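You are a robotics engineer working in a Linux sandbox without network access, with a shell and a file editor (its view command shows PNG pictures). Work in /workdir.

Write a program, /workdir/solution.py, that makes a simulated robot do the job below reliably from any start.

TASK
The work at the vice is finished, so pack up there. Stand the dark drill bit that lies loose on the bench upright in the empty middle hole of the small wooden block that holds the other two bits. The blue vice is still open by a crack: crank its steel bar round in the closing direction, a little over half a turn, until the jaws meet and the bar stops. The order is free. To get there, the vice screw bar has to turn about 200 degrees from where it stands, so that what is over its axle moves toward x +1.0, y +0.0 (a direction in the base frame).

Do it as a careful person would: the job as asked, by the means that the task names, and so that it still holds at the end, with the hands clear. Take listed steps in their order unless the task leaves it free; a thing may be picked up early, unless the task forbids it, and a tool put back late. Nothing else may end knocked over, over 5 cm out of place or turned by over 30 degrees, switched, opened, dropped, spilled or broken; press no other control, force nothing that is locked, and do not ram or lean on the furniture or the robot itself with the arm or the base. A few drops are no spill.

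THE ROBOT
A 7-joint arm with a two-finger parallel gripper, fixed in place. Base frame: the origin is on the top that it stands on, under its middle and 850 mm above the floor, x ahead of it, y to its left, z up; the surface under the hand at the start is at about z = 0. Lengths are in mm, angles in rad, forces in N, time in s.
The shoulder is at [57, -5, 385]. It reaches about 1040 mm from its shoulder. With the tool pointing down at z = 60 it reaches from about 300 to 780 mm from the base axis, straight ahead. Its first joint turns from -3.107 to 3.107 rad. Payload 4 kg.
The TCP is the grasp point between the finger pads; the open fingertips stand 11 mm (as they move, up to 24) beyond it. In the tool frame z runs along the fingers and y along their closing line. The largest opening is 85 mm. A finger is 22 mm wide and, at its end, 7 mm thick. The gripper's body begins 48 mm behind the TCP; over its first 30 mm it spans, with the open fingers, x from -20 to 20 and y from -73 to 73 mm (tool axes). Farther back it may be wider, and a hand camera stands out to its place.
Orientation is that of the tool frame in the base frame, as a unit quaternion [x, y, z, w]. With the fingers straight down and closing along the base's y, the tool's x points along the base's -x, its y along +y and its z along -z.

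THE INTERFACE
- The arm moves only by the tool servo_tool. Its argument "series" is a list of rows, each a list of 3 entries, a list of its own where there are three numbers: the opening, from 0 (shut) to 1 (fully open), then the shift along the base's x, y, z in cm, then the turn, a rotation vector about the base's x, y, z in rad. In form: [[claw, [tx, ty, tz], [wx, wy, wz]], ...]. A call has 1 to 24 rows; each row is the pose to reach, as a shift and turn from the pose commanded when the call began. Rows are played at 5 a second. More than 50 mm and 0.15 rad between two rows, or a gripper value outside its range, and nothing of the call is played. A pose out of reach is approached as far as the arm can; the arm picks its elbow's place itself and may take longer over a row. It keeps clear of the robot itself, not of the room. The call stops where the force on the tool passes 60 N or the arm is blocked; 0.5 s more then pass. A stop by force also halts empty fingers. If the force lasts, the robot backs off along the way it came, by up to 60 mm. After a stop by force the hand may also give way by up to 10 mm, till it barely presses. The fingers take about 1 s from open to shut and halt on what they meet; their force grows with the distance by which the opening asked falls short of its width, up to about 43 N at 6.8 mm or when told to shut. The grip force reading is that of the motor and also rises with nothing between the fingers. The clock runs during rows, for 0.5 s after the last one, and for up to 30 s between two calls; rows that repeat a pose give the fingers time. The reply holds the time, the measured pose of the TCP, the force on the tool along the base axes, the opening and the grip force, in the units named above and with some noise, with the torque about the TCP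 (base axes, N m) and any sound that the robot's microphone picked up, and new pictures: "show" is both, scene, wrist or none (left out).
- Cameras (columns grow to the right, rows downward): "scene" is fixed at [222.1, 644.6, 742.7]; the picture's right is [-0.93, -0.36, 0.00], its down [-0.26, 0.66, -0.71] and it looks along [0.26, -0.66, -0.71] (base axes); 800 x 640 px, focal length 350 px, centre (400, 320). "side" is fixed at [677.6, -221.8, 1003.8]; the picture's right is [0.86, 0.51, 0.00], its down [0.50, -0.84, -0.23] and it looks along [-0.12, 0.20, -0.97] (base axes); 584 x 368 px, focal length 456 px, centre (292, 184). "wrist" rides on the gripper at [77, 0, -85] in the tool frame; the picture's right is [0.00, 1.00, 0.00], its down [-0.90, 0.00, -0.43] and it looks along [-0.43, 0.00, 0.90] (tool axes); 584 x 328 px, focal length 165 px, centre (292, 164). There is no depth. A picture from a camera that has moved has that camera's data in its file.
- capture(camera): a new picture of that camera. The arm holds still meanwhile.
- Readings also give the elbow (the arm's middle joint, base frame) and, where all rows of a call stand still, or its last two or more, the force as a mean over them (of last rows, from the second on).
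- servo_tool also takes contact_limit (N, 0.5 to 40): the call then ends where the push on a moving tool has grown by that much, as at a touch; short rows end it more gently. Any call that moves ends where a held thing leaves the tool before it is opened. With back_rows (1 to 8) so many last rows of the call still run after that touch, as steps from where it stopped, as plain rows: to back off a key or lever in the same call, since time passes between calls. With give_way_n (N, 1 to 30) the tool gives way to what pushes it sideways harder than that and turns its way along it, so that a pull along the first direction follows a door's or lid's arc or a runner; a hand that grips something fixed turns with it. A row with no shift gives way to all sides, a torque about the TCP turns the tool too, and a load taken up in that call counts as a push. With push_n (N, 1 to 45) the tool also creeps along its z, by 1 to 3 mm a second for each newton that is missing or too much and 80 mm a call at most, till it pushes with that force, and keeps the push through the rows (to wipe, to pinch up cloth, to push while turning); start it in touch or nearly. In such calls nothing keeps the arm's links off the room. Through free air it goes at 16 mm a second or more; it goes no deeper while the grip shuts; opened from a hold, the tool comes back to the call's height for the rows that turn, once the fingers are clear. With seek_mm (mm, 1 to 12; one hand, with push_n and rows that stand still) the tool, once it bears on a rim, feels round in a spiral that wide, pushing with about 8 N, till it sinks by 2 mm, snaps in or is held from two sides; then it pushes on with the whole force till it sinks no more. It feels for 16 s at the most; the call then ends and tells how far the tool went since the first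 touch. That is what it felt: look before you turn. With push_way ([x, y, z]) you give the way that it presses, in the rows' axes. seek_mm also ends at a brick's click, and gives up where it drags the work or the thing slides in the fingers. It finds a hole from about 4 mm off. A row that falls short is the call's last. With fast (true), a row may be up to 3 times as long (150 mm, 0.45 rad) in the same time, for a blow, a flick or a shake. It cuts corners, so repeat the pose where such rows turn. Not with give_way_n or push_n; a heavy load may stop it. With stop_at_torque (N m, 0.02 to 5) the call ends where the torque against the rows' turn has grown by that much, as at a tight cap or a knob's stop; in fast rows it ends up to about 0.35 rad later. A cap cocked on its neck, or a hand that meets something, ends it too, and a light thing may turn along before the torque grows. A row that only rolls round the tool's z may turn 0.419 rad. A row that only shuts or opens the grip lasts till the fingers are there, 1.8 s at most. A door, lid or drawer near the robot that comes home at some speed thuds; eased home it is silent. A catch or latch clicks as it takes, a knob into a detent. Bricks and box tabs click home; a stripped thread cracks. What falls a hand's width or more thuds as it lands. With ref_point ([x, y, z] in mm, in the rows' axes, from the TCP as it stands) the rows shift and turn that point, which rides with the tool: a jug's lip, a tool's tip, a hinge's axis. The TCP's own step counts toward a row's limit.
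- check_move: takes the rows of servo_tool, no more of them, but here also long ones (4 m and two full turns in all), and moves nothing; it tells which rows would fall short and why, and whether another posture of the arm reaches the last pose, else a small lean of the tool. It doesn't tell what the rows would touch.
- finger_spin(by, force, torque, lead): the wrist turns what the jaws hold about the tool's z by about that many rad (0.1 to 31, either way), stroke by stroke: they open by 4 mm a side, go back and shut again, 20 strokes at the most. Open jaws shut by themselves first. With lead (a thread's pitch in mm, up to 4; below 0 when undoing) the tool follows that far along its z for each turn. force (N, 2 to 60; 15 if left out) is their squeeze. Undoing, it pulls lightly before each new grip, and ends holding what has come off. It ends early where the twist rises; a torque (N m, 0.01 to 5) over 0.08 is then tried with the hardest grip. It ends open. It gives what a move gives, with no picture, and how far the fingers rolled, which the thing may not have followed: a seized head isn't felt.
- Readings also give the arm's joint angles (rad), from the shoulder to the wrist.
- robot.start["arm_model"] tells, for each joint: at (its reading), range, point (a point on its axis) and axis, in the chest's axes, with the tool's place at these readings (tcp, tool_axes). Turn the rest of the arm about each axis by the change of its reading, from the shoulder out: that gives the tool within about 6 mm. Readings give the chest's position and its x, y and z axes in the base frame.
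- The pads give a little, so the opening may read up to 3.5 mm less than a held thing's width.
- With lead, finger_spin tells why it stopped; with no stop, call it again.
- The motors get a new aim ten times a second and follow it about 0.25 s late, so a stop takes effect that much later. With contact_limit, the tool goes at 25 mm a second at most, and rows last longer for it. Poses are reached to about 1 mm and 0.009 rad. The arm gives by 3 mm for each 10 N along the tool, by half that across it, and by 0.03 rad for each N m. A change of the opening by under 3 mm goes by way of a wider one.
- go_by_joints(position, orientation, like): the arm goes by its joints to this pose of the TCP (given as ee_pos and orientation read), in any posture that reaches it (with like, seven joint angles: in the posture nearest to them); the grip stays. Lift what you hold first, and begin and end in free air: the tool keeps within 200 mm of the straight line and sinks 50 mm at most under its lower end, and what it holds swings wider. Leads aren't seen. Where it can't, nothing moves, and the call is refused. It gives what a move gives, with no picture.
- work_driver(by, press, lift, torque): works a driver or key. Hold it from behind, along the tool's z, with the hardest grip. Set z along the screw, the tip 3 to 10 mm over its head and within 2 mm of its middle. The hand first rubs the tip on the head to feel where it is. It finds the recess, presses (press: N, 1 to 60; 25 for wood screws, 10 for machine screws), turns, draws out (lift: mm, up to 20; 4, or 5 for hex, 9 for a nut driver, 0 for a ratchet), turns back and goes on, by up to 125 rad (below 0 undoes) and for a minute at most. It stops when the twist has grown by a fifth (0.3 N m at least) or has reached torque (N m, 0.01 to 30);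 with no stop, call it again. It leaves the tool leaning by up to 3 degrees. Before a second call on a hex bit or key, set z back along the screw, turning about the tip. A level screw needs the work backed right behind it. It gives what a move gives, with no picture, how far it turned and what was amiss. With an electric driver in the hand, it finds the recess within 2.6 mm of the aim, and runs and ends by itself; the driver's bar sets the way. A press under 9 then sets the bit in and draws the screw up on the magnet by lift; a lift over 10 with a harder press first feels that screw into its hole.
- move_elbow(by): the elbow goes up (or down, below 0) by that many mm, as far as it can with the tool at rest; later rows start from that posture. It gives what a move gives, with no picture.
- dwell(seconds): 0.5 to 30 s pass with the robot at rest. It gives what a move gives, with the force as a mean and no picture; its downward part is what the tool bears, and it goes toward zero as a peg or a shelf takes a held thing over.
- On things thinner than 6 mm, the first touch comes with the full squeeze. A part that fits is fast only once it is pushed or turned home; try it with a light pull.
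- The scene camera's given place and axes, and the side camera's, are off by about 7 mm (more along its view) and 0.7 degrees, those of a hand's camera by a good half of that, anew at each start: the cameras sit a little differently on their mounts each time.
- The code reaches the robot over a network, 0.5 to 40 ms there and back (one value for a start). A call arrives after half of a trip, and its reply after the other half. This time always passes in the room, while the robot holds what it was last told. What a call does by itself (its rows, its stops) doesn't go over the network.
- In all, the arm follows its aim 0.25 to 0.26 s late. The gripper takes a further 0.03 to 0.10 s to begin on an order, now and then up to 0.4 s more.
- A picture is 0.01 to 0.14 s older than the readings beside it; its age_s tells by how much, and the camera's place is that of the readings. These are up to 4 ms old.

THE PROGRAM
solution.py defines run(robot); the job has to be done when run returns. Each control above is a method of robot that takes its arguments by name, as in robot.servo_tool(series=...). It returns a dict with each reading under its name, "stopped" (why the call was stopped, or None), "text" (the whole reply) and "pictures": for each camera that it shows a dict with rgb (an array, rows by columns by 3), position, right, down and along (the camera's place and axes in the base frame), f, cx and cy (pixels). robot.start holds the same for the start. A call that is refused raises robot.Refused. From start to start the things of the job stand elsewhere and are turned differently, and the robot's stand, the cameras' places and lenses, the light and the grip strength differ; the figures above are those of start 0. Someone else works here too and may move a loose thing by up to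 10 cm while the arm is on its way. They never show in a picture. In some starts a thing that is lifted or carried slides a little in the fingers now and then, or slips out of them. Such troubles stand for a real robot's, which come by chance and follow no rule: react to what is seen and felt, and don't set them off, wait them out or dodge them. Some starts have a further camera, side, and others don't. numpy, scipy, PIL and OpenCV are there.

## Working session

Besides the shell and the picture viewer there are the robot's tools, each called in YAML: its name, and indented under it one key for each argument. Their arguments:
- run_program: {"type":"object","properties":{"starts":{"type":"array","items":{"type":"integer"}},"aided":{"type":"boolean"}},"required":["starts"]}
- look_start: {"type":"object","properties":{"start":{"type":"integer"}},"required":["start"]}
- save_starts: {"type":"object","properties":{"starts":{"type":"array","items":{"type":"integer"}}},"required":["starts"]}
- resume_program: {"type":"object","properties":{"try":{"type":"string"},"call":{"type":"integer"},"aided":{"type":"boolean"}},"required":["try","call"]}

Start 0 reads:
t: 0.0
ee_pos: [572.5, 16.7, 295.7]
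orientation: [0.0, 1.0, 0.0, 0.001]
wrist_force: [0.4, -0.4, -0.2]
torque: [0.0, -0.01, 0.04]
finger_gap: 85.4
finger_force: 0.1
joint angles: [-0.522, 0.829, -1.091, 1.412, 0.737, 1.339, 2.543]
elbow: [320.3, -160.0, 673.6]
chest position: [-0.1, -0.2, 384.9]
chest axes: [[1.0, 0.0, 0.0], [0.0, 1.0, 0.0], [0.0, 0.0, 1.0]]
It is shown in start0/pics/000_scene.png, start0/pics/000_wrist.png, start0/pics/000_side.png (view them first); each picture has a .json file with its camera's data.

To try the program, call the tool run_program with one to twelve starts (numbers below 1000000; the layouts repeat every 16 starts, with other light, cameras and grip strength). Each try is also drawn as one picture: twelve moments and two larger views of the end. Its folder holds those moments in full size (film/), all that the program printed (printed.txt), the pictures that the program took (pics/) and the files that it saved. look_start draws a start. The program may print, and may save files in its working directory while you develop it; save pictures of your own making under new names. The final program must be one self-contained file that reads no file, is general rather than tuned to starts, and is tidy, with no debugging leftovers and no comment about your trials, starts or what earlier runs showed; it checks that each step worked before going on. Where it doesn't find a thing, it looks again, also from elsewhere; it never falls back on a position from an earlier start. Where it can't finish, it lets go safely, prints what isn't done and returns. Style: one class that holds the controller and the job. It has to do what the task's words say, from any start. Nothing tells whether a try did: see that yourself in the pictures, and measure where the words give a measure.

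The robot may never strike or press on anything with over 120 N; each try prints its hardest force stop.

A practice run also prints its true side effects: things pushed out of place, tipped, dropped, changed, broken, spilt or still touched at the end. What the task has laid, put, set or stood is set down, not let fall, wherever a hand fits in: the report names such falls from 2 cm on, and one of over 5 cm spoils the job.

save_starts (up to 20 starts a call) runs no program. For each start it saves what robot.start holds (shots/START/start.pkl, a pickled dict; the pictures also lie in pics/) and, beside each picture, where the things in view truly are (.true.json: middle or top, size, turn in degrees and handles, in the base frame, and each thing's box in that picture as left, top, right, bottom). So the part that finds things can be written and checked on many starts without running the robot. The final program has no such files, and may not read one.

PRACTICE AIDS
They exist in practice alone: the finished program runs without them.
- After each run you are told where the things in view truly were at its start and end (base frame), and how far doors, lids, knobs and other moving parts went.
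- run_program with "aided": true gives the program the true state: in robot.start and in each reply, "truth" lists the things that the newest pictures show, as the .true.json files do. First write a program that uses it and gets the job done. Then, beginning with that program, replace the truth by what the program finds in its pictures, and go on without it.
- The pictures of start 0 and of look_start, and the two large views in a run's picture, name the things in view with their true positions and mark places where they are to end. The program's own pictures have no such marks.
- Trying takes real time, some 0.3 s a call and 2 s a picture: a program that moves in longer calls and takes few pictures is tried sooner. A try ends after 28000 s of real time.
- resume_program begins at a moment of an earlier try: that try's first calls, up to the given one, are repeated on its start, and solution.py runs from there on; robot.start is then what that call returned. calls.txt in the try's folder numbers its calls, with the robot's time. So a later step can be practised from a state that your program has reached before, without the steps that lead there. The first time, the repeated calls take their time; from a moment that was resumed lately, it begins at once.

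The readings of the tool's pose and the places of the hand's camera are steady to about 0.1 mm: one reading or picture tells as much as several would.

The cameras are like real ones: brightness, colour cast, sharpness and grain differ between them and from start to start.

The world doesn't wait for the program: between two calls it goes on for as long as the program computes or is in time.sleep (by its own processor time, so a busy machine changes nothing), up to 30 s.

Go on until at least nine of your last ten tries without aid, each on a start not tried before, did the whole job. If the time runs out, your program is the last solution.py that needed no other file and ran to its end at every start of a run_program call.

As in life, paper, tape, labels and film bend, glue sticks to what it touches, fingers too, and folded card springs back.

```bash
cd /workdir; ls -laR . | head -50; cat start0/pics/*.json; nproc; python3 -V; pip list 2>/dev/null | head -50
```

```text
.:
total 16
drwxr-xr-x  4 agent agent 4096 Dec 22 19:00 .
drwxr-xr-x 22 root  root  4096 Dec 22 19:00 ..
drwxr-xr-x  2 agent agent 4096 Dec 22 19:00 pics
drwxr-xr-x  3 agent agent 4096 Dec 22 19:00 start0

./pics:
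total 8
drwxr-xr-x 2 agent agent 4096 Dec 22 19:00 .
drwxr-xr-x 4 agent agent 4096 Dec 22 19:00 ..

./start0:
total 12
drwxr-xr-x 3 agent agent 4096 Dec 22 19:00 .
drwxr-xr-x 4 agent agent 4096 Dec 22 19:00 ..
drwxr-xr-x 2 agent agent 4096 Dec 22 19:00 pics

./start0/pics:
total 1376
drwxr-xr-x 2 agent agent   4096 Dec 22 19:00 .
drwxr-xr-x 3 agent agent   4096 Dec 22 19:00 ..
-rw-r--r-- 1 agent agent    194 Jan  1  1970 000_scene.json
-rw-r--r-- 1 agent agent 755371 Jan  1  1970 000_scene.png
-rw-r--r-- 1 agent agent    196 Jan  1  1970 000_side.json
-rw-r--r-- 1 agent agent 357121 Jan  1  1970 000_side.png
-rw-r--r-- 1 agent agent    193 Jan  1  1970 000_wrist.json
-rw-r--r-- 1 agent agent 267672 Jan  1  1970 000_wrist.png
{"position": [222.1, 644.6, 742.7], "right": [-0.9312, -0.3645, 0.0], "down": [-0.2584, 0.66, -0.7054], "along": [0.2571, -0.6569, -0.7088], "f": 350.4, "cx": 400.0, "cy": 320.0, "age_s": 0.045}{"position": [677.6, -221.8, 1003.8], "right": [0.8594, 0.5113, 0.0], "down": [0.4972, -0.8358, -0.2331], "along": [-0.1192, 0.2003, -0.9725], "f": 456.1, "cx": 292.0, "cy": 184.0, "age_s": 0.048}{"position": [495.4, 16.8, 380.5], "right": [0.0006, 1.0, -0.0001], "down": [0.9023, -0.0005, 0.4313], "along": [0.4313, -0.0003, -0.9023], "f": 164.8, "cx": 292.0, "cy": 164.0, "age_s": 0.031}2
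Python 3.13.15
```

View /workdir/start0/pics/000_scene.png

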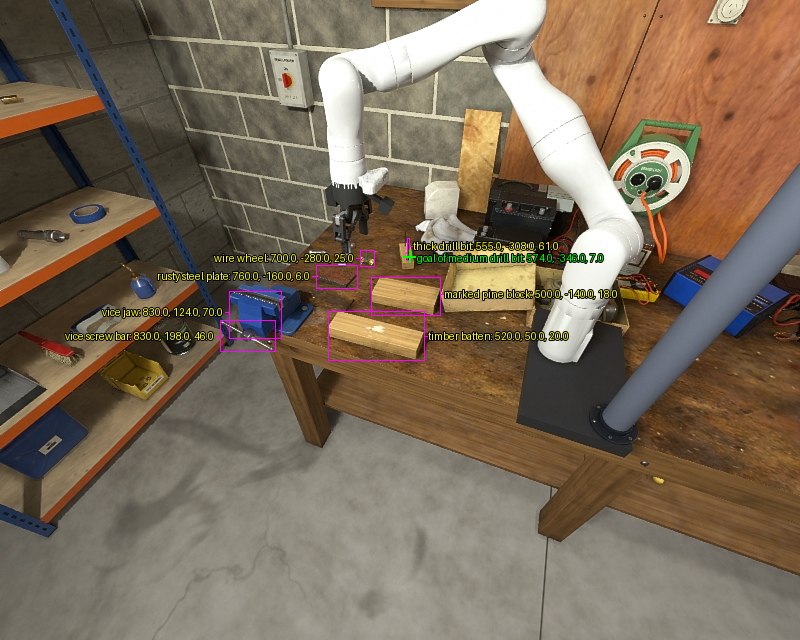

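View /workdir/start0/pics/000_wrist.png

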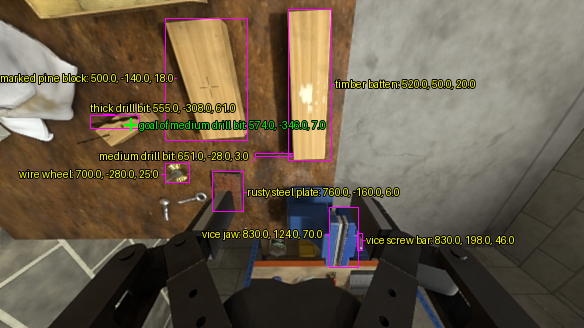

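View /workdir/start0/pics/000_side.png

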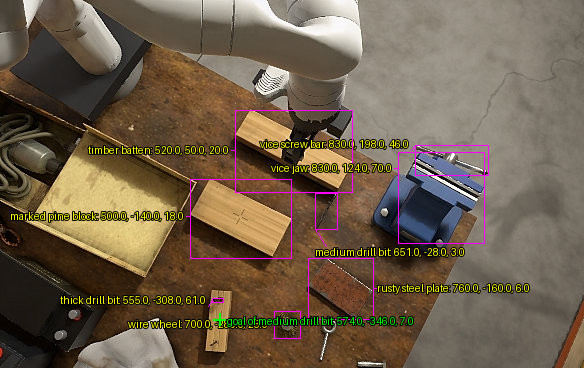

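save_starts:
  starts: [0,1,2,3,4,5,6,7,8,9,10,11,12,13,14,15]

```text
shots/0: start.pkl, pics/000_scene.true.json, pics/000_wrist.true.json, pics/000_side.true.json
shots/1: start.pkl, pics/000_scene.true.json, pics/000_wrist.true.json, pics/000_side.true.json
shots/2: start.pkl, pics/000_scene.true.json, pics/000_wrist.true.json, pics/000_side.true.json
shots/3: start.pkl, pics/000_scene.true.json, pics/000_wrist.true.json, pics/000_side.true.json
shots/4: start.pkl, pics/000_scene.true.json, pics/000_wrist.true.json, pics/000_side.true.json
shots/5: start.pkl, pics/000_scene.true.json, pics/000_wrist.true.json, pics/000_side.true.json
shots/6: start.pkl, pics/000_scene.true.json, pics/000_wrist.true.json, pics/000_side.true.json
shots/7: start.pkl, pics/000_scene.true.json, pics/000_wrist.true.json, pics/000_side.true.json
shots/8: start.pkl, pics/000_scene.true.json, pics/000_wrist.true.json, pics/000_side.true.json
shots/9: start.pkl, pics/000_scene.true.json, pics/000_wrist.true.json, pics/000_side.true.json
shots/10: start.pkl, pics/000_scene.true.json, pics/000_wrist.true.json, pics/000_side.true.json
shots/11: start.pkl, pics/000_scene.true.json, pics/000_wrist.true.json, pics/000_side.true.json
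shots/12: start.pkl, pics/000_scene.true.json, pics/000_wrist.true.json, pics/000_side.true.json
shots/13: start.pkl, pics/000_scene.true.json, pics/000_wrist.true.json, pics/000_side.true.json
shots/14: start.pkl, pics/000_scene.true.json, pics/000_wrist.true.json, pics/000_side.true.json
shots/15: start.pkl, pics/000_scene.true.json, pics/000_wrist.true.json, pics/000_side.true.json
```

```bash
cd /workdir; ls -R shots | head -40; ls pics | head -20; python3 -c "
import numpy, scipy, cv2, PIL; print(numpy.__version__, scipy.__version__, cv2.__version__, PIL.__version__)
import matplotlib"
```

```text
shots:
0
1
10
11
12
13
14
15
2
3
4
5
6
7
8
9

shots/0:
pics
start.pkl

shots/0/pics:
000_scene.json
000_scene.png
000_scene.true.json
000_side.json
000_side.png
000_side.true.json
000_wrist.json
000_wrist.png
000_wrist.true.json

shots/1:
pics
start.pkl

shots/1/pics:
000_scene.json
000_scene.png
2.3.5 1.16.1 4.12.0 12.3.0Traceback (most recent call last):
  File "<string>", line 3, in <module>
    import matplotlib
ModuleNotFoundError: No module named 'matplotlib'
```

```bash
cd /workdir; for c in scene wrist side; do cat shots/0/pics/000_$c.true.json; echo; echo; done; python3 -c "
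import pickle
s=pickle.load(open('shots/0/start.pkl','rb'))
for k,v in s.items():
    if k!='pictures': print(k, v)
    else:
        for c,p in v.items(): print(c,{a:(b if a!='rgb' else b.shape) for a,b in p.items()})
"
```

```text
{"time_s": 0.0, "things": [{"name": "medium drill bit", "centre": [651.0, -28.0, 3.0], "size": [6.0, 6.0, 94.0], "yaw": 180.0, "tilt": 90, "foot_top_z": [-1.0, 7.0]}, {"name": "bit block slot", "top": [574.0, -346.0, 7.0], "size": [7.0, 7.0], "yaw": 117.0}, {"name": "vice screw bar", "centre": [830.0, 198.0, 46.0], "handles": [[830.0, 200.0, 46.0]], "moves": "turns", "axis": [0.0, -1.0, 0.0], "pivot": [830.0, 182.0, 46.0], "now": 200.0, "shut_open": [0.0, 200.0], "box": [220, 320, 275, 351]}, {"name": "timber batten", "centre": [520.0, 50.0, 20.0], "size": [260.0, 70.0, 40.0], "yaw": -178.0, "tilt": 0, "foot_top_z": [0.0, 40.0], "box": [328, 311, 424, 360]}, {"name": "marked pine block", "centre": [500.0, -140.0, 18.0], "size": [200.0, 90.0, 35.0], "yaw": -176.0, "tilt": 0, "foot_top_z": [0.0, 35.0], "box": [371, 277, 440, 315]}, {"name": "vice jaw", "centre": [830.0, 124.0, 70.0], "moves": "slides", "axis": [0.0, 1.0, 0.0], "now": 3.3, "shut_open": [0.0, 80.0], "box": [229, 291, 281, 338]}, {"name": "rusty steel plate", "centre": [760.0, -160.0, 6.0], "size": [120.0, 70.0, 12.0], "yaw": 175.0, "tilt": 0, "foot_top_z": [0.0, 12.0], "box": [316, 265, 357, 288]}, {"name": "thick drill bit", "centre": [555.0, -308.0, 61.0], "size": [8.0, 8.0, 106.0], "yaw": 117.0, "tilt": 0, "foot_top_z": [8.0, 114.0], "box": [407, 238, 409, 260]}, {"name": "wire wheel", "centre": [700.0, -280.0, 25.0], "size": [50.0, 50.0, 49.0], "yaw": -180.0, "tilt": 180, "foot_top_z": [0.0, 49.0], "box": [360, 250, 374, 266]}]}

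{"time_s": 0.0, "things": [{"name": "medium drill bit", "centre": [651.0, -28.0, 3.0], "size": [6.0, 6.0, 94.0], "yaw": 180.0, "tilt": 90, "foot_top_z": [-1.0, 7.0], "box": [255, 153, 293, 156]}, {"name": "bit block slot", "top": [574.0, -346.0, 7.0], "size": [7.0, 7.0], "yaw": 117.0}, {"name": "vice screw bar", "centre": [830.0, 198.0, 46.0], "handles": [[830.0, 200.0, 46.0]], "moves": "turns", "axis": [0.0, -1.0, 0.0], "pivot": [830.0, 182.0, 46.0], "now": 200.0, "shut_open": [0.0, 200.0], "box": [357, 233, 362, 250]}, {"name": "timber batten", "centre": [520.0, 50.0, 20.0], "size": [260.0, 70.0, 40.0], "yaw": -178.0, "tilt": 0, "foot_top_z": [0.0, 40.0], "box": [288, 9, 331, 160]}, {"name": "marked pine block", "centre": [500.0, -140.0, 18.0], "size": [200.0, 90.0, 35.0], "yaw": -176.0, "tilt": 0, "foot_top_z": [0.0, 35.0], "box": [165, 18, 247, 140]}, {"name": "vice jaw", "centre": [830.0, 124.0, 70.0], "moves": "slides", "axis": [0.0, 1.0, 0.0], "now": 3.3, "shut_open": [0.0, 80.0], "box": [329, 207, 358, 267]}, {"name": "rusty steel plate", "centre": [760.0, -160.0, 6.0], "size": [120.0, 70.0, 12.0], "yaw": 175.0, "tilt": 0, "foot_top_z": [0.0, 12.0], "box": [212, 171, 243, 211]}, {"name": "thick drill bit", "centre": [555.0, -308.0, 61.0], "size": [8.0, 8.0, 106.0], "yaw": 117.0, "tilt": 0, "foot_top_z": [8.0, 114.0], "box": [90, 115, 139, 128]}, {"name": "wire wheel", "centre": [700.0, -280.0, 25.0], "size": [50.0, 50.0, 49.0], "yaw": -180.0, "tilt": 180, "foot_top_z": [0.0, 49.0], "box": [165, 163, 189, 182]}]}

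{"time_s": 0.0, "things": [{"name": "medium drill bit", "centre": [651.0, -28.0, 3.0], "size": [6.0, 6.0, 94.0], "yaw": 180.0, "tilt": 90, "foot_top_z": [-1.0, 7.0], "box": [315, 193, 337, 229]}, {"name": "bit block slot", "top": [574.0, -346.0, 7.0], "size": [7.0, 7.0], "yaw": 117.0}, {"name": "vice screw bar", "centre": [830.0, 198.0, 46.0], "handles": [[830.0, 200.0, 46.0]], "moves": "turns", "axis": [0.0, -1.0, 0.0], "pivot": [830.0, 182.0, 46.0], "now": 200.0, "shut_open": [0.0, 200.0], "box": [415, 145, 488, 175]}, {"name": "timber batten", "centre": [520.0, 50.0, 20.0], "size": [260.0, 70.0, 40.0], "yaw": -178.0, "tilt": 0, "foot_top_z": [0.0, 40.0], "box": [235, 110, 352, 192]}, {"name": "marked pine block", "centre": [500.0, -140.0, 18.0], "size": [200.0, 90.0, 35.0], "yaw": -176.0, "tilt": 0, "foot_top_z": [0.0, 35.0], "box": [190, 179, 291, 258]}, {"name": "vice jaw", "centre": [830.0, 124.0, 70.0], "moves": "slides", "axis": [0.0, 1.0, 0.0], "now": 3.3, "shut_open": [0.0, 80.0], "box": [398, 152, 484, 243]}, {"name": "rusty steel plate", "centre": [760.0, -160.0, 6.0], "size": [120.0, 70.0, 12.0], "yaw": 175.0, "tilt": 0, "foot_top_z": [0.0, 12.0], "box": [308, 258, 373, 319]}, {"name": "thick drill bit", "centre": [555.0, -308.0, 61.0], "size": [8.0, 8.0, 106.0], "yaw": 117.0, "tilt": 0, "foot_top_z": [8.0, 114.0], "box": [212, 298, 223, 302]}, {"name": "wire wheel", "centre": [700.0, -280.0, 25.0], "size": [50.0, 50.0, 49.0], "yaw": -180.0, "tilt": 180, "foot_top_z": [0.0, 49.0], "box": [274, 311, 300, 338]}]}

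stopped None
text t: 0.0
ee_pos: [572.5, 16.7, 295.7]
orientation: [0.0, 1.0, 0.0, 0.001]
wrist_force: [0.4, -0.4, -0.2]
torque: [0.0, -0.01, 0.04]
finger_gap: 85.4
finger_force: 0.1
joint angles: [-0.522, 0.829, -1.091, 1.412, 0.737, 1.339, 2.543]
elbow: [320.3, -160.0, 673.6]
chest position: [-0.1, -0.2, 384.9]
chest axes: [[1.0, 0.0, 0.0], [0.0, 1.0, 0.0], [0.0, 0.0, 1.0]]
t 0.0
ee_pos [572.5, 16.7, 295.7]
orientation [0.0, 1.0, 0.0, 0.001]
wrist_force [0.4, -0.4, -0.2]
torque [0.0, -0.01, 0.04]
finger_gap 85.4
finger_force 0.1
joint angles [-0.522, 0.829, -1.091, 1.412, 0.737, 1.339, 2.543]
elbow [320.3, -160.0, 673.6]
chest position [-0.1, -0.2, 384.9]
chest axes [[1.0, 0.0, 0.0], [0.0, 1.0, 0.0], [0.0, 0.0, 1.0]]
scene {'position': array([222.1, 644.6, 742.7]), 'right': array([-0.9312, -0.3645,  0.    ]), 'down': array([-0.2584,  0.66  , -0.7054]), 'along': array([ 0.2571, -0.6569, -0.7088]), 'f': 350.4, 'cx': 400.0, 'cy': 320.0, 'age_s': 0.045, 'rgb': (640, 800, 3)}
wrist {'position': array([495.4,  16.8, 380.5]), 'right': array([ 6.e-04,  1.e+00, -1.e-04]), 'down': array([ 9.023e-01, -5.000e-04,  4.313e-01]), 'along': array([ 4.313e-01, -3.000e-04, -9.023e-01]), 'f': 164.8, 'cx': 292.0, 'cy': 164.0, 'age_s': 0.031, 'rgb': (328, 584, 3)}
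side {'position': array([ 677.6, -221.8, 1003.8]), 'right': array([0.8594, 0.5113, 0.    ]), 'down': array([ 0.4972, -0.8358, -0.2331]), 'along': array([-0.1192,  0.2003, -0.9725]), 'f': 456.1, 'cx': 292.0, 'cy': 184.0, 'age_s': 0.048, 'rgb': (368, 584, 3)}
arm_model {'at': [-0.5215, 0.82886, -1.08996, 1.41197, 0.7367, 1.33797, 2.54364], 'range': [[-3.05433, 3.05433], [-2.19911, 2.19911], [-3.05433, 3.05433], [0.03491, 2.53073], [-3.05433, 3.05433], [-2.04204, 2.04204], [-3.05433, 3.05433]], 'point': [[60.0, 0.0, -128.3], [57.3, -4.7, 0.0], [188.6, -87.4, 142.2], [321.3, -160.3, 288.5], [487.2, -41.7, 244.8], [572.3, 16.4, 220.4], [572.4, 16.6, 53.0]], 'axis': [[0.0, 0.0, 1.0], [0.4982, 0.8671, 0.0], [-0.6392, 0.3672, -0.6757], [-0.289, 0.6995, 0.6536], [-0.8048, -0.5473, 0.2298], [-0.5624, 0.8269, -0.0004], [-0.001, -0.0002, 1.0]], 'slides': [False, False, False, False, False, False, False], 'tcp': [572.5, 16.6, -89.1], 'tool_axes': [[-1.0, 0.0007, -0.001], [0.0007, 1.0, 0.0002], [0.001, 0.0002, -1.0]]}
```

```bash
cd /workdir; cat > summ.py <<'E'
import json,pickle,sys
for i in range(16):
    s=pickle.load(open(f'shots/{i}/start.pkl','rb'))
    T={}
    for c in ('scene','wrist','side'):
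        try:
            for t in json.load(open(f'shots/{i}/pics/000_{c}.true.json'))['things']: T[t['name']]=t
        except Exception as e: pass
    print('==',i,s['ee_pos'],s['orientation'],s['chest position'],s['joint angles'],list(s['pictures']), [ (round(p['f']),p['rgb'].shape[:2]) for p in s['pictures'].values()])
    for n,t in T.items():
        print('   ',n,{k:v for k,v in t.items() if k not in('name','box','moves','shut_open')})
E
python3 summ.py
```

```text
== 0 [572.5, 16.7, 295.7] [0.0, 1.0, 0.0, 0.001] [-0.1, -0.2, 384.9] [-0.522, 0.829, -1.091, 1.412, 0.737, 1.339, 2.543] ['scene', 'wrist', 'side'] [(350, (640, 800)), (165, (328, 584)), (456, (368, 584))]
    medium drill bit {'centre': [651.0, -28.0, 3.0], 'size': [6.0, 6.0, 94.0], 'yaw': 180.0, 'tilt': 90, 'foot_top_z': [-1.0, 7.0]}
    bit block slot {'top': [574.0, -346.0, 7.0], 'size': [7.0, 7.0], 'yaw': 117.0}
    vice screw bar {'centre': [830.0, 198.0, 46.0], 'handles': [[830.0, 200.0, 46.0]], 'axis': [0.0, -1.0, 0.0], 'pivot': [830.0, 182.0, 46.0], 'now': 200.0}
    timber batten {'centre': [520.0, 50.0, 20.0], 'size': [260.0, 70.0, 40.0], 'yaw': -178.0, 'tilt': 0, 'foot_top_z': [0.0, 40.0]}
    marked pine block {'centre': [500.0, -140.0, 18.0], 'size': [200.0, 90.0, 35.0], 'yaw': -176.0, 'tilt': 0, 'foot_top_z': [0.0, 35.0]}
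    vice jaw {'centre': [830.0, 124.0, 70.0], 'axis': [0.0, 1.0, 0.0], 'now': 3.3}
    rusty steel plate {'centre': [760.0, -160.0, 6.0], 'size': [120.0, 70.0, 12.0], 'yaw': 175.0, 'tilt': 0, 'foot_top_z': [0.0, 12.0]}
    thick drill bit {'centre': [555.0, -308.0, 61.0], 'size': [8.0, 8.0, 106.0], 'yaw': 117.0, 'tilt': 0, 'foot_top_z': [8.0, 114.0]}
    wire wheel {'centre': [700.0, -280.0, 25.0], 'size': [50.0, 50.0, 49.0], 'yaw': -180.0, 'tilt': 180, 'foot_top_z': [0.0, 49.0]}
== 1 [296.8, -308.1, 321.1] [0.0, 1.0, 0.0, 0.0] [0.0, -0.1, 384.9] [-0.874, 0.281, 0.056, 1.819, -0.017, 1.044, -2.204] ['scene', 'wrist', 'side'] [(305, (640, 800)), (165, (328, 584)), (468, (368, 584))]
    medium drill bit {'centre': [651.0, -28.0, 3.0], 'size': [6.0, 6.0, 94.0], 'yaw': 180.0, 'tilt': 90, 'foot_top_z': [-1.0, 7.0]}
    bit block slot {'top': [533.0, -261.0, 7.0], 'size': [7.0, 7.0], 'yaw': 141.0}
    vice screw bar {'centre': [830.0, 198.0, 46.0], 'handles': [[830.0, 200.0, 46.0]], 'axis': [0.0, -1.0, 0.0], 'pivot': [830.0, 182.0, 46.0], 'now': 200.0}
    cardboard box lid {'centre': [265.0, -248.0, 76.0], 'size': [258.0, 219.0, 80.0], 'yaw': -175.0, 'tilt': 17, 'foot_top_z': [0.0, 152.0]}
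    sealed battery {'centre': [247.0, -492.0, 48.0], 'size': [222.0, 96.0, 96.0], 'yaw': -179.0, 'tilt': 0, 'foot_top_z': [0.0, 96.0]}
    thick drill bit {'centre': [500.0, -235.0, 61.0], 'size': [8.0, 8.0, 106.0], 'yaw': 141.0, 'tilt': 0, 'foot_top_z': [8.0, 114.0]}
    drill chuck {'centre': [90.0, -254.0, 36.0], 'axis': [1.0, 0.08, 0.0], 'pivot': [87.0, -254.0, 36.0], 'now': 0.0}
    drill plug {'centre': [92.0, -193.0, 21.0], 'size': [37.0, 50.0, 42.0], 'yaw': 32.0, 'tilt': 91, 'foot_top_z': [2.0, 41.0]}
    card scrap {'centre': [139.0, -155.0, 2.0], 'size': [13.0, 10.0, 3.0], 'yaw': -160.0, 'tilt': 0, 'foot_top_z': [0.0, 3.0]}
    drill bit block {'centre': [533.0, -261.0, 15.0], 'size': [120.0, 40.0, 30.0], 'yaw': 141.0, 'tilt': 0, 'foot_top_z': [0.0, 30.0]}
    grey drill cord {'centre': [-1.0, -283.0, 57.0], 'corners': [[-37.0, -354.0, 53.0], [71.0, -343.0, 45.0], [68.0, -204.0, 21.0], [-65.0, -198.0, 24.0]], 'top_z': 88.0}
    long card packer {'centre': [33.0, -335.0, 21.0], 'size': [115.0, 67.0, 37.0], 'yaw': -175.0, 'tilt': 0, 'foot_top_z': [3.0, 40.0]}
    marked pine block {'centre': [500.0, -140.0, 18.0], 'size': [200.0, 90.0, 35.0], 'yaw': -176.0, 'tilt': 0, 'foot_top_z': [0.0, 35.0]}
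    mower battery {'centre': [217.0, -625.0, 79.0], 'size': [205.0, 116.0, 158.0], 'yaw': -179.0, 'tilt': 0, 'foot_top_z': [0.0, 158.0]}
    cream charger black clamp lever {'centre': [45.0, -413.0, 7.0], 'handles': [[21.0, -404.0, 7.0]], 'axis': [0.0, 0.0, 1.0], 'pivot': [62.0, -429.0, 7.0], 'now': -0.0}
    cardboard drill box {'centre': [10.0, -269.0, 37.0], 'size': [250.0, 210.0, 74.0], 'yaw': -175.0, 'tilt': 0, 'foot_top_z': [0.0, 74.0]}
== 2 [572.8, -52.2, 256.6] [0.001, 1.0, 0.0, 0.0] [-0.1, 0.1, 384.7] [0.365, 0.726, 0.817, 1.506, -0.557, 1.154, -2.587] ['scene', 'wrist', 'side'] [(308, (640, 800)), (165, (328, 584)), (265, (368, 584))]
    medium drill bit {'centre': [651.0, -28.0, 3.0], 'size': [6.0, 6.0, 94.0], 'yaw': 180.0, 'tilt': 90, 'foot_top_z': [-1.0, 7.0]}
    bit block slot {'top': [689.0, -494.0, 7.0], 'size': [7.0, 7.0], 'yaw': 8.0}
    vice screw bar {'centre': [830.0, 198.0, 46.0], 'handles': [[830.0, 200.0, 46.0]], 'axis': [0.0, -1.0, 0.0], 'pivot': [830.0, 182.0, 46.0], 'now': 200.0}
    timber batten {'centre': [520.0, 50.0, 20.0], 'size': [260.0, 70.0, 40.0], 'yaw': -178.0, 'tilt': 0, 'foot_top_z': [0.0, 40.0]}
    marked pine block {'centre': [500.0, -140.0, 18.0], 'size': [200.0, 90.0, 35.0], 'yaw': -176.0, 'tilt': 0, 'foot_top_z': [0.0, 35.0]}
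    rusty steel plate {'centre': [760.0, -160.0, 6.0], 'size': [120.0, 70.0, 12.0], 'yaw': 175.0, 'tilt': 0, 'foot_top_z': [0.0, 12.0]}
    wire wheel {'centre': [700.0, -280.0, 25.0], 'size': [50.0, 50.0, 49.0], 'yaw': 180.0, 'tilt': 180, 'foot_top_z': [0.0, 49.0]}
    vice jaw {'centre': [830.0, 123.0, 70.0], 'axis': [0.0, 1.0, 0.0], 'now': 3.3}
    eye bolt {'centre': [785.0, -265.0, 4.0], 'size': [85.0, 32.0, 8.0], 'yaw': -75.0, 'tilt': 0, 'foot_top_z': [0.0, 8.0]}
    cardboard box lid {'centre': [265.0, -248.0, 76.0], 'size': [258.0, 219.0, 80.0], 'yaw': -175.0, 'tilt': 17, 'foot_top_z': [0.0, 152.0]}
== 3 [528.0, 127.6, 289.8] [0.0, 1.0, 0.0, 0.0] [0.0, -0.0, 384.8] [-0.25, 0.689, -0.885, 1.529, 0.559, 1.192, 2.409] ['scene', 'wrist', 'side'] [(413, (640, 800)), (165, (328, 584)), (373, (368, 584))]
    medium drill bit {'centre': [601.0, -28.0, 3.0], 'size': [6.0, 6.0, 94.0], 'yaw': 180.0, 'tilt': 90, 'foot_top_z': [-1.0, 7.0]}
    bit block slot {'top': [467.0, -305.0, 7.0], 'size': [7.0, 7.0], 'yaw': -14.0}
    vice screw bar {'centre': [780.0, 198.0, 46.0], 'handles': [[780.0, 200.0, 46.0]], 'axis': [0.0, -1.0, 0.0], 'pivot': [780.0, 182.0, 46.0], 'now': 200.0}
    timber batten {'centre': [470.0, 50.0, 20.0], 'size': [260.0, 70.0, 40.0], 'yaw': -178.0, 'tilt': 0, 'foot_top_z': [0.0, 40.0]}
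    vice jaw {'centre': [780.0, 123.0, 70.0], 'axis': [0.0, 1.0, 0.0], 'now': 3.3}
    marked pine block {'centre': [450.0, -140.0, 18.0], 'size': [200.0, 90.0, 35.0], 'yaw': -176.0, 'tilt': 0, 'foot_top_z': [0.0, 35.0]}
    rusty steel plate {'centre': [710.0, -160.0, 6.0], 'size': [120.0, 70.0, 12.0], 'yaw': 175.0, 'tilt': 0, 'foot_top_z': [0.0, 12.0]}
== 4 [508.1, 228.4, 246.4] [0.001, 1.0, 0.0, 0.0] [0.0, 0.2, 384.7] [0.162, 0.674, -0.513, 1.532, 0.365, 1.031, 2.372] ['scene', 'wrist', 'side'] [(380, (640, 800)), (165, (328, 584)), (400, (368, 584))]
    medium drill bit {'centre': [651.0, -28.0, 3.0], 'size': [6.0, 6.0, 94.0], 'yaw': 180.0, 'tilt': 90, 'foot_top_z': [-1.0, 7.0]}
    bit block slot {'top': [488.0, -264.0, 7.0], 'size': [7.0, 7.0], 'yaw': -164.0}
    vice screw bar {'centre': [830.0, 198.0, 46.0], 'handles': [[830.0, 200.0, 46.0]], 'axis': [0.0, -1.0, 0.0], 'pivot': [830.0, 182.0, 46.0], 'now': 200.0}
    timber batten {'centre': [520.0, 50.0, 20.0], 'size': [260.0, 70.0, 40.0], 'yaw': -178.0, 'tilt': 0, 'foot_top_z': [0.0, 40.0]}
    vice jaw {'centre': [830.0, 123.0, 70.0], 'axis': [0.0, 1.0, 0.0], 'now': 3.3}
    marked pine block {'centre': [500.0, -140.0, 18.0], 'size': [200.0, 90.0, 35.0], 'yaw': -176.0, 'tilt': 0, 'foot_top_z': [0.0, 35.0]}
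== 5 [475.0, -213.8, 341.7] [0.0, 1.0, 0.0, 0.0] [-0.0, -0.0, 384.8] [-0.086, 0.463, 0.597, 1.538, -0.271, 1.223, -2.417] ['scene', 'wrist', 'side'] [(407, (640, 800)), (165, (328, 584)), (481, (368, 584))]
    medium drill bit {'centre': [651.0, -28.0, 3.0], 'size': [6.0, 6.0, 94.0], 'yaw': 180.0, 'tilt': 90, 'foot_top_z': [-1.0, 7.0]}
    bit block slot {'top': [618.0, -313.0, 7.0], 'size': [7.0, 7.0], 'yaw': -115.0}
    vice screw bar {'centre': [830.0, 198.0, 46.0], 'handles': [[830.0, 200.0, 46.0]], 'axis': [0.0, -1.0, 0.0], 'pivot': [830.0, 182.0, 46.0], 'now': 200.0}
    marked pine block {'centre': [500.0, -140.0, 18.0], 'size': [200.0, 90.0, 35.0], 'yaw': -176.0, 'tilt': 0, 'foot_top_z': [0.0, 35.0]}
    thick drill bit {'centre': [600.0, -351.0, 61.0], 'size': [8.0, 8.0, 106.0], 'yaw': -115.0, 'tilt': 0, 'foot_top_z': [8.0, 114.0]}
    cardboard box lid {'centre': [265.0, -248.0, 76.0], 'size': [258.0, 219.0, 80.0], 'yaw': -175.0, 'tilt': 17, 'foot_top_z': [0.0, 152.0]}
    drill bit block {'centre': [618.0, -313.0, 15.0], 'size': [120.0, 40.0, 30.0], 'yaw': -115.0, 'tilt': 0, 'foot_top_z': [0.0, 30.0]}
    wire wheel {'centre': [700.0, -280.0, 25.0], 'size': [50.0, 50.0, 49.0], 'yaw': 180.0, 'tilt': 180, 'foot_top_z': [0.0, 49.0]}
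    timber batten {'centre': [520.0, 50.0, 20.0], 'size': [260.0, 70.0, 40.0], 'yaw': -178.0, 'tilt': 0, 'foot_top_z': [0.0, 40.0]}
    rusty steel plate {'centre': [760.0, -160.0, 6.0], 'size': [120.0, 70.0, 12.0], 'yaw': 175.0, 'tilt': 0, 'foot_top_z': [0.0, 12.0]}
== 6 [409.7, 358.2, 252.7] [0.001, 1.0, 0.0, 0.0] [0.1, -0.2, 384.8] [0.731, 0.602, -0.101, 1.543, 0.068, 1.0, 2.288] ['scene', 'wrist', 'side'] [(339, (640, 800)), (165, (328, 584)), (505, (368, 584))]
    medium drill bit {'centre': [601.0, -28.0, 3.0], 'size': [6.0, 6.0, 94.0], 'yaw': 180.0, 'tilt': 90, 'foot_top_z': [-1.0, 7.0]}
    bit block slot {'top': [437.0, -287.0, 7.0], 'size': [7.0, 7.0], 'yaw': 157.0}
    vice screw bar {'centre': [780.0, 198.0, 46.0], 'handles': [[780.0, 200.0, 46.0]], 'axis': [0.0, -1.0, 0.0], 'pivot': [780.0, 182.0, 46.0], 'now': 200.0}
    timber batten {'centre': [470.0, 50.0, 20.0], 'size': [260.0, 70.0, 40.0], 'yaw': -178.0, 'tilt': 0, 'foot_top_z': [0.0, 40.0]}
== 7 [542.3, 41.2, 324.2] [0.0, 1.0, 0.0, 0.001] [-0.2, -0.1, 384.9] [-0.468, 0.675, -0.974, 1.473, 0.567, 1.292, 2.583] ['scene', 'wrist', 'side'] [(338, (640, 800)), (165, (328, 584)), (354, (368, 584))]
    medium drill bit {'centre': [601.0, -28.0, 3.0], 'size': [6.0, 6.0, 94.0], 'yaw': 180.0, 'tilt': 90, 'foot_top_z': [-1.0, 7.0]}
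    bit block slot {'top': [612.0, -453.0, 7.0], 'size': [7.0, 7.0], 'yaw': -120.0}
    vice screw bar {'centre': [780.0, 198.0, 46.0], 'handles': [[780.0, 200.0, 46.0]], 'axis': [0.0, -1.0, 0.0], 'pivot': [780.0, 182.0, 46.0], 'now': 200.0}
    timber batten {'centre': [470.0, 50.0, 20.0], 'size': [260.0, 70.0, 40.0], 'yaw': -178.0, 'tilt': 0, 'foot_top_z': [0.0, 40.0]}
    vice jaw {'centre': [780.0, 123.0, 70.0], 'axis': [0.0, 1.0, 0.0], 'now': 3.3}
    marked pine block {'centre': [450.0, -140.0, 18.0], 'size': [200.0, 90.0, 35.0], 'yaw': -176.0, 'tilt': 0, 'foot_top_z': [0.0, 35.0]}
    rusty steel plate {'centre': [710.0, -160.0, 6.0], 'size': [120.0, 70.0, 12.0], 'yaw': 175.0, 'tilt': 0, 'foot_top_z': [0.0, 12.0]}
== 8 [553.2, 287.2, 236.6] [0.0, 1.0, 0.0, 0.0] [0.1, -0.0, 385.0] [0.37, 0.789, -0.3, 1.271, 0.236, 1.117, 2.45] ['scene', 'wrist', 'side'] [(415, (640, 800)), (165, (328, 584)), (506, (368, 584))]
    medium drill bit {'centre': [651.0, -28.0, 3.0], 'size': [6.0, 6.0, 94.0], 'yaw': 180.0, 'tilt': 90, 'foot_top_z': [-1.0, 7.0]}
    bit block slot {'top': [541.0, -292.0, 7.0], 'size': [7.0, 7.0], 'yaw': -170.0}
    vice screw bar {'centre': [830.0, 198.0, 46.0], 'handles': [[830.0, 200.0, 46.0]], 'axis': [0.0, -1.0, 0.0], 'pivot': [830.0, 182.0, 46.0], 'now': 200.0}
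    timber batten {'centre': [520.0, 50.0, 20.0], 'size': [260.0, 70.0, 40.0], 'yaw': -178.0, 'tilt': 0, 'foot_top_z': [0.0, 40.0]}
    vice jaw {'centre': [830.0, 123.0, 70.0], 'axis': [0.0, 1.0, 0.0], 'now': 3.3}
== 9 [480.5, 253.5, 334.1] [0.0, 1.0, 0.001, 0.0] [0.1, 0.1, 384.7] [0.239, 0.539, -0.489, 1.436, 0.258, 1.229, 2.384] ['scene', 'wrist', 'side'] [(358, (640, 800)), (165, (328, 584)), (285, (368, 584))]
    medium drill bit {'centre': [601.0, -28.0, 3.0], 'size': [6.0, 6.0, 94.0], 'yaw': 180.0, 'tilt': 90, 'foot_top_z': [-1.0, 7.0]}
    bit block slot {'top': [445.0, -325.0, 7.0], 'size': [7.0, 7.0], 'yaw': 163.0}
    vice screw bar {'centre': [780.0, 198.0, 46.0], 'handles': [[780.0, 200.0, 46.0]], 'axis': [0.0, -1.0, 0.0], 'pivot': [780.0, 182.0, 46.0], 'now': 200.0}
    timber batten {'centre': [470.0, 50.0, 20.0], 'size': [260.0, 70.0, 40.0], 'yaw': -178.0, 'tilt': 0, 'foot_top_z': [0.0, 40.0]}
    vice jaw {'centre': [780.0, 124.0, 70.0], 'axis': [0.0, 1.0, 0.0], 'now': 3.3}
== 10 [473.4, -225.0, 341.4] [0.0, 1.0, 0.0, 0.0] [-0.1, 0.0, 384.7] [-0.237, 0.449, 0.4, 1.52, -0.182, 1.21, -2.478] ['scene', 'wrist', 'side'] [(320, (640, 800)), (165, (328, 584)), (506, (368, 584))]
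    medium drill bit {'centre': [651.0, -28.0, 3.0], 'size': [6.0, 6.0, 94.0], 'yaw': 180.0, 'tilt': 90, 'foot_top_z': [-1.0, 7.0]}
    bit block slot {'top': [531.0, -310.0, 7.0], 'size': [7.0, 7.0], 'yaw': -94.0}
    vice screw bar {'centre': [830.0, 198.0, 46.0], 'handles': [[830.0, 200.0, 46.0]], 'axis': [0.0, -1.0, 0.0], 'pivot': [830.0, 182.0, 46.0], 'now': 200.0}
    thick drill bit {'centre': [528.0, -352.0, 61.0], 'size': [8.0, 8.0, 106.0], 'yaw': -94.0, 'tilt': 0, 'foot_top_z': [8.0, 114.0]}
    marked pine block {'centre': [500.0, -140.0, 18.0], 'size': [200.0, 90.0, 35.0], 'yaw': -176.0, 'tilt': 0, 'foot_top_z': [0.0, 35.0]}
    drill bit block {'centre': [531.0, -310.0, 15.0], 'size': [120.0, 40.0, 30.0], 'yaw': -94.0, 'tilt': 0, 'foot_top_z': [0.0, 30.0]}
    cardboard box lid {'centre': [265.0, -248.0, 76.0], 'size': [258.0, 219.0, 80.0], 'yaw': -175.0, 'tilt': 17, 'foot_top_z': [0.0, 152.0]}
    wire wheel {'centre': [700.0, -280.0, 25.0], 'size': [50.0, 50.0, 49.0], 'yaw': 180.0, 'tilt': 180, 'foot_top_z': [0.0, 49.0]}
    timber batten {'centre': [520.0, 50.0, 20.0], 'size': [260.0, 70.0, 40.0], 'yaw': -178.0, 'tilt': 0, 'foot_top_z': [0.0, 40.0]}
    rusty steel plate {'centre': [760.0, -160.0, 6.0], 'size': [120.0, 70.0, 12.0], 'yaw': 175.0, 'tilt': 0, 'foot_top_z': [0.0, 12.0]}
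== 11 [543.7, -4.8, 236.7] [0.001, 1.0, 0.0, 0.001] [-0.0, -0.1, 384.6] [-0.59, 0.84, -1.033, 1.607, 0.777, 1.152, 2.51] ['scene', 'wrist', 'side'] [(363, (640, 800)), (165, (328, 584)), (375, (368, 584))]
    medium drill bit {'centre': [651.0, -28.0, 3.0], 'size': [6.0, 6.0, 94.0], 'yaw': 180.0, 'tilt': 90, 'foot_top_z': [-1.0, 7.0]}
    bit block slot {'top': [670.0, -414.0, 7.0], 'size': [7.0, 7.0], 'yaw': -67.0}
    vice screw bar {'centre': [830.0, 198.0, 46.0], 'handles': [[830.0, 200.0, 46.0]], 'axis': [0.0, -1.0, 0.0], 'pivot': [830.0, 182.0, 46.0], 'now': 200.0}
    timber batten {'centre': [520.0, 50.0, 20.0], 'size': [260.0, 70.0, 40.0], 'yaw': -178.0, 'tilt': 0, 'foot_top_z': [0.0, 40.0]}
    marked pine block {'centre': [500.0, -140.0, 18.0], 'size': [200.0, 90.0, 35.0], 'yaw': -176.0, 'tilt': 0, 'foot_top_z': [0.0, 35.0]}
    rusty steel plate {'centre': [760.0, -160.0, 6.0], 'size': [120.0, 70.0, 12.0], 'yaw': 175.0, 'tilt': 0, 'foot_top_z': [0.0, 12.0]}
    vice jaw {'centre': [830.0, 123.0, 70.0], 'axis': [0.0, 1.0, 0.0], 'now': 3.3}
    wire wheel {'centre': [700.0, -280.0, 25.0], 'size': [50.0, 50.0, 49.0], 'yaw': 180.0, 'tilt': 180, 'foot_top_z': [0.0, 49.0]}
    cardboard box lid {'centre': [265.0, -248.0, 76.0], 'size': [258.0, 219.0, 80.0], 'yaw': -175.0, 'tilt': 17, 'foot_top_z': [0.0, 152.0]}
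    eye bolt {'centre': [785.0, -265.0, 4.0], 'size': [85.0, 32.0, 8.0], 'yaw': -75.0, 'tilt': 0, 'foot_top_z': [0.0, 8.0]}
    thin drill bit {'centre': [653.0, -376.0, 49.0], 'size': [4.0, 4.0, 82.0], 'yaw': -67.0, 'tilt': 0, 'foot_top_z': [8.0, 90.0]}
== 12 [540.2, 85.0, 321.8] [0.001, 1.0, 0.0, 0.0] [-0.2, 0.0, 384.7] [-0.363, 0.679, -0.949, 1.463, 0.56, 1.288, 2.503] ['scene', 'wrist', 'side'] [(353, (640, 800)), (165, (328, 584)), (506, (368, 584))]
    medium drill bit {'centre': [651.0, -28.0, 3.0], 'size': [6.0, 6.0, 94.0], 'yaw': 180.0, 'tilt': 90, 'foot_top_z': [-1.0, 7.0]}
    bit block slot {'top': [484.0, -303.0, 7.0], 'size': [7.0, 7.0], 'yaw': 1.0}
    vice screw bar {'centre': [830.0, 198.0, 46.0], 'handles': [[830.0, 200.0, 46.0]], 'axis': [0.0, -1.0, 0.0], 'pivot': [830.0, 182.0, 46.0], 'now': 200.0}
    timber batten {'centre': [520.0, 50.0, 20.0], 'size': [260.0, 70.0, 40.0], 'yaw': -178.0, 'tilt': 0, 'foot_top_z': [0.0, 40.0]}
    marked pine block {'centre': [500.0, -140.0, 18.0], 'size': [200.0, 90.0, 35.0], 'yaw': -176.0, 'tilt': 0, 'foot_top_z': [0.0, 35.0]}
    vice jaw {'centre': [830.0, 123.0, 70.0], 'axis': [0.0, 1.0, 0.0], 'now': 3.3}
== 13 [576.5, -54.4, 254.7] [0.001, 1.0, 0.0, 0.0] [-0.2, 0.1, 384.6] [0.358, 0.737, 0.819, 1.494, -0.565, 1.157, -2.581] ['scene', 'wrist', 'side'] [(306, (640, 800)), (165, (328, 584)), (406, (368, 584))]
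    medium drill bit {'centre': [601.0, -28.0, 3.0], 'size': [6.0, 6.0, 94.0], 'yaw': 180.0, 'tilt': 90, 'foot_top_z': [-1.0, 7.0]}
    bit block slot {'top': [478.0, -276.0, 7.0], 'size': [7.0, 7.0], 'yaw': -83.0}
    vice screw bar {'centre': [780.0, 198.0, 46.0], 'handles': [[780.0, 200.0, 46.0]], 'axis': [0.0, -1.0, 0.0], 'pivot': [780.0, 182.0, 46.0], 'now': 200.0}
    timber batten {'centre': [470.0, 50.0, 20.0], 'size': [260.0, 70.0, 40.0], 'yaw': -178.0, 'tilt': 0, 'foot_top_z': [0.0, 40.0]}
    marked pine block {'centre': [450.0, -140.0, 18.0], 'size': [200.0, 90.0, 35.0], 'yaw': -176.0, 'tilt': 0, 'foot_top_z': [0.0, 35.0]}
    thin drill bit {'centre': [473.0, -234.0, 49.0], 'size': [4.0, 4.0, 82.0], 'yaw': -83.0, 'tilt': 0, 'foot_top_z': [8.0, 90.0]}
    rusty steel plate {'centre': [710.0, -160.0, 6.0], 'size': [120.0, 70.0, 12.0], 'yaw': 175.0, 'tilt': 0, 'foot_top_z': [0.0, 12.0]}
    vice jaw {'centre': [780.0, 123.0, 70.0], 'axis': [0.0, 1.0, 0.0], 'now': 3.3}
    thick drill bit {'centre': [483.0, -318.0, 61.0], 'size': [8.0, 8.0, 106.0], 'yaw': -83.0, 'tilt': 0, 'foot_top_z': [8.0, 114.0]}
    drill bit block {'centre': [478.0, -276.0, 15.0], 'size': [120.0, 40.0, 30.0], 'yaw': -83.0, 'tilt': 0, 'foot_top_z': [0.0, 30.0]}
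    wire wheel {'centre': [650.0, -280.0, 25.0], 'size': [50.0, 50.0, 49.0], 'yaw': 180.0, 'tilt': 180, 'foot_top_z': [0.0, 49.0]}
    eye bolt {'centre': [735.0, -265.0, 4.0], 'size': [85.0, 32.0, 8.0], 'yaw': -75.0, 'tilt': 0, 'foot_top_z': [0.0, 8.0]}
    bolt {'centre': [840.0, -260.0, 9.0], 'size': [58.0, 20.0, 17.0], 'yaw': -152.0, 'tilt': 0, 'foot_top_z': [0.0, 17.0]}
    coach bolt {'centre': [770.0, -350.0, 12.0], 'size': [85.0, 24.0, 24.0], 'yaw': -20.0, 'tilt': 0, 'foot_top_z': [0.0, 24.0]}
== 14 [508.7, -211.4, 237.6] [0.0, 1.0, 0.0, 0.0] [0.1, -0.0, 385.0] [-0.103, 0.648, 0.548, 1.599, -0.382, 1.002, -2.374] ['scene', 'wrist', 'side'] [(366, (640, 800)), (165, (328, 584)), (506, (368, 584))]
    medium drill bit {'centre': [601.0, -28.0, 3.0], 'size': [6.0, 6.0, 94.0], 'yaw': 180.0, 'tilt': 90, 'foot_top_z': [-1.0, 7.0]}
    bit block slot {'top': [475.0, -353.0, 7.0], 'size': [7.0, 7.0], 'yaw': 155.0}
    vice screw bar {'centre': [780.0, 198.0, 46.0], 'handles': [[780.0, 200.0, 46.0]], 'axis': [0.0, -1.0, 0.0], 'pivot': [780.0, 182.0, 46.0], 'now': 200.0}
    thick drill bit {'centre': [437.0, -335.0, 61.0], 'size': [8.0, 8.0, 106.0], 'yaw': 155.0, 'tilt': 0, 'foot_top_z': [8.0, 114.0]}
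    marked pine block {'centre': [450.0, -140.0, 18.0], 'size': [200.0, 90.0, 35.0], 'yaw': -176.0, 'tilt': 0, 'foot_top_z': [0.0, 35.0]}
    thin drill bit {'centre': [513.0, -371.0, 49.0], 'size': [4.0, 4.0, 82.0], 'yaw': 155.0, 'tilt': 0, 'foot_top_z': [8.0, 90.0]}
    drill bit block {'centre': [475.0, -353.0, 15.0], 'size': [120.0, 40.0, 30.0], 'yaw': 155.0, 'tilt': 0, 'foot_top_z': [0.0, 30.0]}
    wire wheel {'centre': [650.0, -280.0, 25.0], 'size': [50.0, 50.0, 49.0], 'yaw': -180.0, 'tilt': 180, 'foot_top_z': [0.0, 49.0]}
    rusty steel plate {'centre': [710.0, -160.0, 6.0], 'size': [120.0, 70.0, 12.0], 'yaw': 175.0, 'tilt': 0, 'foot_top_z': [0.0, 12.0]}
    eye bolt {'centre': [735.0, -265.0, 4.0], 'size': [85.0, 32.0, 8.0], 'yaw': -75.0, 'tilt': 0, 'foot_top_z': [0.0, 8.0]}
    cardboard box lid {'centre': [215.0, -248.0, 76.0], 'size': [258.0, 219.0, 80.0], 'yaw': -175.0, 'tilt': 17, 'foot_top_z': [0.0, 152.0]}
    timber batten {'centre': [470.0, 50.0, 20.0], 'size': [260.0, 70.0, 40.0], 'yaw': -178.0, 'tilt': 0, 'foot_top_z': [0.0, 40.0]}
    coach bolt {'centre': [770.0, -350.0, 12.0], 'size': [85.0, 24.0, 24.0], 'yaw': -20.0, 'tilt': 0, 'foot_top_z': [0.0, 24.0]}
    white rag {'centre': [436.0, -551.0, 22.0], 'corners': [[528.0, -617.0, 5.0], [557.0, -552.0, 13.0], [409.0, -412.0, 11.0], [314.0, -618.0, 3.0]], 'top_z': 69.0, 'own_corners': [[548.0, -547.0, 3.0], [453.0, -629.0, 4.0], [314.0, -618.0, 3.0], [401.0, -438.0, 3.0]], 'lies_open': 0.31}
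    bolt {'centre': [840.0, -260.0, 9.0], 'size': [58.0, 20.0, 17.0], 'yaw': -152.0, 'tilt': 0, 'foot_top_z': [0.0, 17.0]}
== 15 [543.1, -20.8, 319.3] [0.0, 1.0, 0.0, 0.0] [0.1, -0.0, 384.7] [0.688, 0.862, 1.454, 1.536, -0.857, 1.506, -2.361] ['scene', 'wrist', 'side'] [(318, (640, 800)), (165, (328, 584)), (338, (368, 584))]
    medium drill bit {'centre': [651.0, -28.0, 3.0], 'size': [6.0, 6.0, 94.0], 'yaw': 180.0, 'tilt': 90, 'foot_top_z': [-1.0, 7.0]}
    bit block slot {'top': [592.0, -340.0, 7.0], 'size': [7.0, 7.0], 'yaw': 19.0}
    vice screw bar {'centre': [830.0, 198.0, 46.0], 'handles': [[830.0, 200.0, 46.0]], 'axis': [0.0, -1.0, 0.0], 'pivot': [830.0, 182.0, 46.0], 'now': 200.0}
    timber batten {'centre': [520.0, 50.0, 20.0], 'size': [260.0, 70.0, 40.0], 'yaw': -178.0, 'tilt': 0, 'foot_top_z': [0.0, 40.0]}
    marked pine block {'centre': [500.0, -140.0, 18.0], 'size': [200.0, 90.0, 35.0], 'yaw': -176.0, 'tilt': 0, 'foot_top_z': [0.0, 35.0]}
    rusty steel plate {'centre': [760.0, -160.0, 6.0], 'size': [120.0, 70.0, 12.0], 'yaw': 175.0, 'tilt': 0, 'foot_top_z': [0.0, 12.0]}
    vice jaw {'centre': [830.0, 123.0, 70.0], 'axis': [0.0, 1.0, 0.0], 'now': 3.3}
    thick drill bit {'centre': [631.0, -326.0, 61.0], 'size': [8.0, 8.0, 106.0], 'yaw': 19.0, 'tilt': 0, 'foot_top_z': [8.0, 114.0]}
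    thin drill bit {'centre': [552.0, -354.0, 49.0], 'size': [4.0, 4.0, 82.0], 'yaw': 19.0, 'tilt': 0, 'foot_top_z': [8.0, 90.0]}
    wire wheel {'centre': [700.0, -280.0, 25.0], 'size': [50.0, 50.0, 49.0], 'yaw': 180.0, 'tilt': 180, 'foot_top_z': [0.0, 49.0]}
    cardboard box lid {'centre': [265.0, -248.0, 76.0], 'size': [258.0, 219.0, 80.0], 'yaw': -175.0, 'tilt': 17, 'foot_top_z': [0.0, 152.0]}
    drill bit block {'centre': [592.0, -340.0, 15.0], 'size': [120.0, 40.0, 30.0], 'yaw': 19.0, 'tilt': 0, 'foot_top_z': [0.0, 30.0]}
```

```bash
cd /workdir; mkdir -p v; cat > mont.py <<'E'
import sys,cv2,numpy as np
def mont(imgs,cols,out,scale=1):
    h=max(i.shape[0] for i in imgs); w=max(i.shape[1] for i in imgs)
    rows=(len(imgs)+cols-1)//cols
    M=np.zeros((rows*h,cols*w,3),np.uint8)
    for k,i in enumerate(imgs):
        M[k//cols*h:k//cols*h+i.shape[0],k%cols*w:k%cols*w+i.shape[1]]=i
    if scale!=1: M=cv2.resize(M,None,fx=scale,fy=scale,interpolation=cv2.INTER_CUBIC if scale>1 else cv2.INTER_AREA)
    cv2.imwrite(out,M)
if __name__=='__main__':
    mont([cv2.imread(f) for f in sys.argv[4:]],int(sys.argv[2]),sys.argv[1],float(sys.argv[3]))
E
python3 mont.py v/side.png 3 1 shots/{0,1,2,3,4,5,6,7,8}/pics/000_side.png; python3 mont.py v/wrist.png 3 1 shots/{0,1,2,3,4,5,10,13,14}/pics/000_wrist.png;python3 mont.py v/scene.png 3 0.8 shots/{1,2,3,4,5,6}/pics/000_scene.png
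```

```text
(no output)
```

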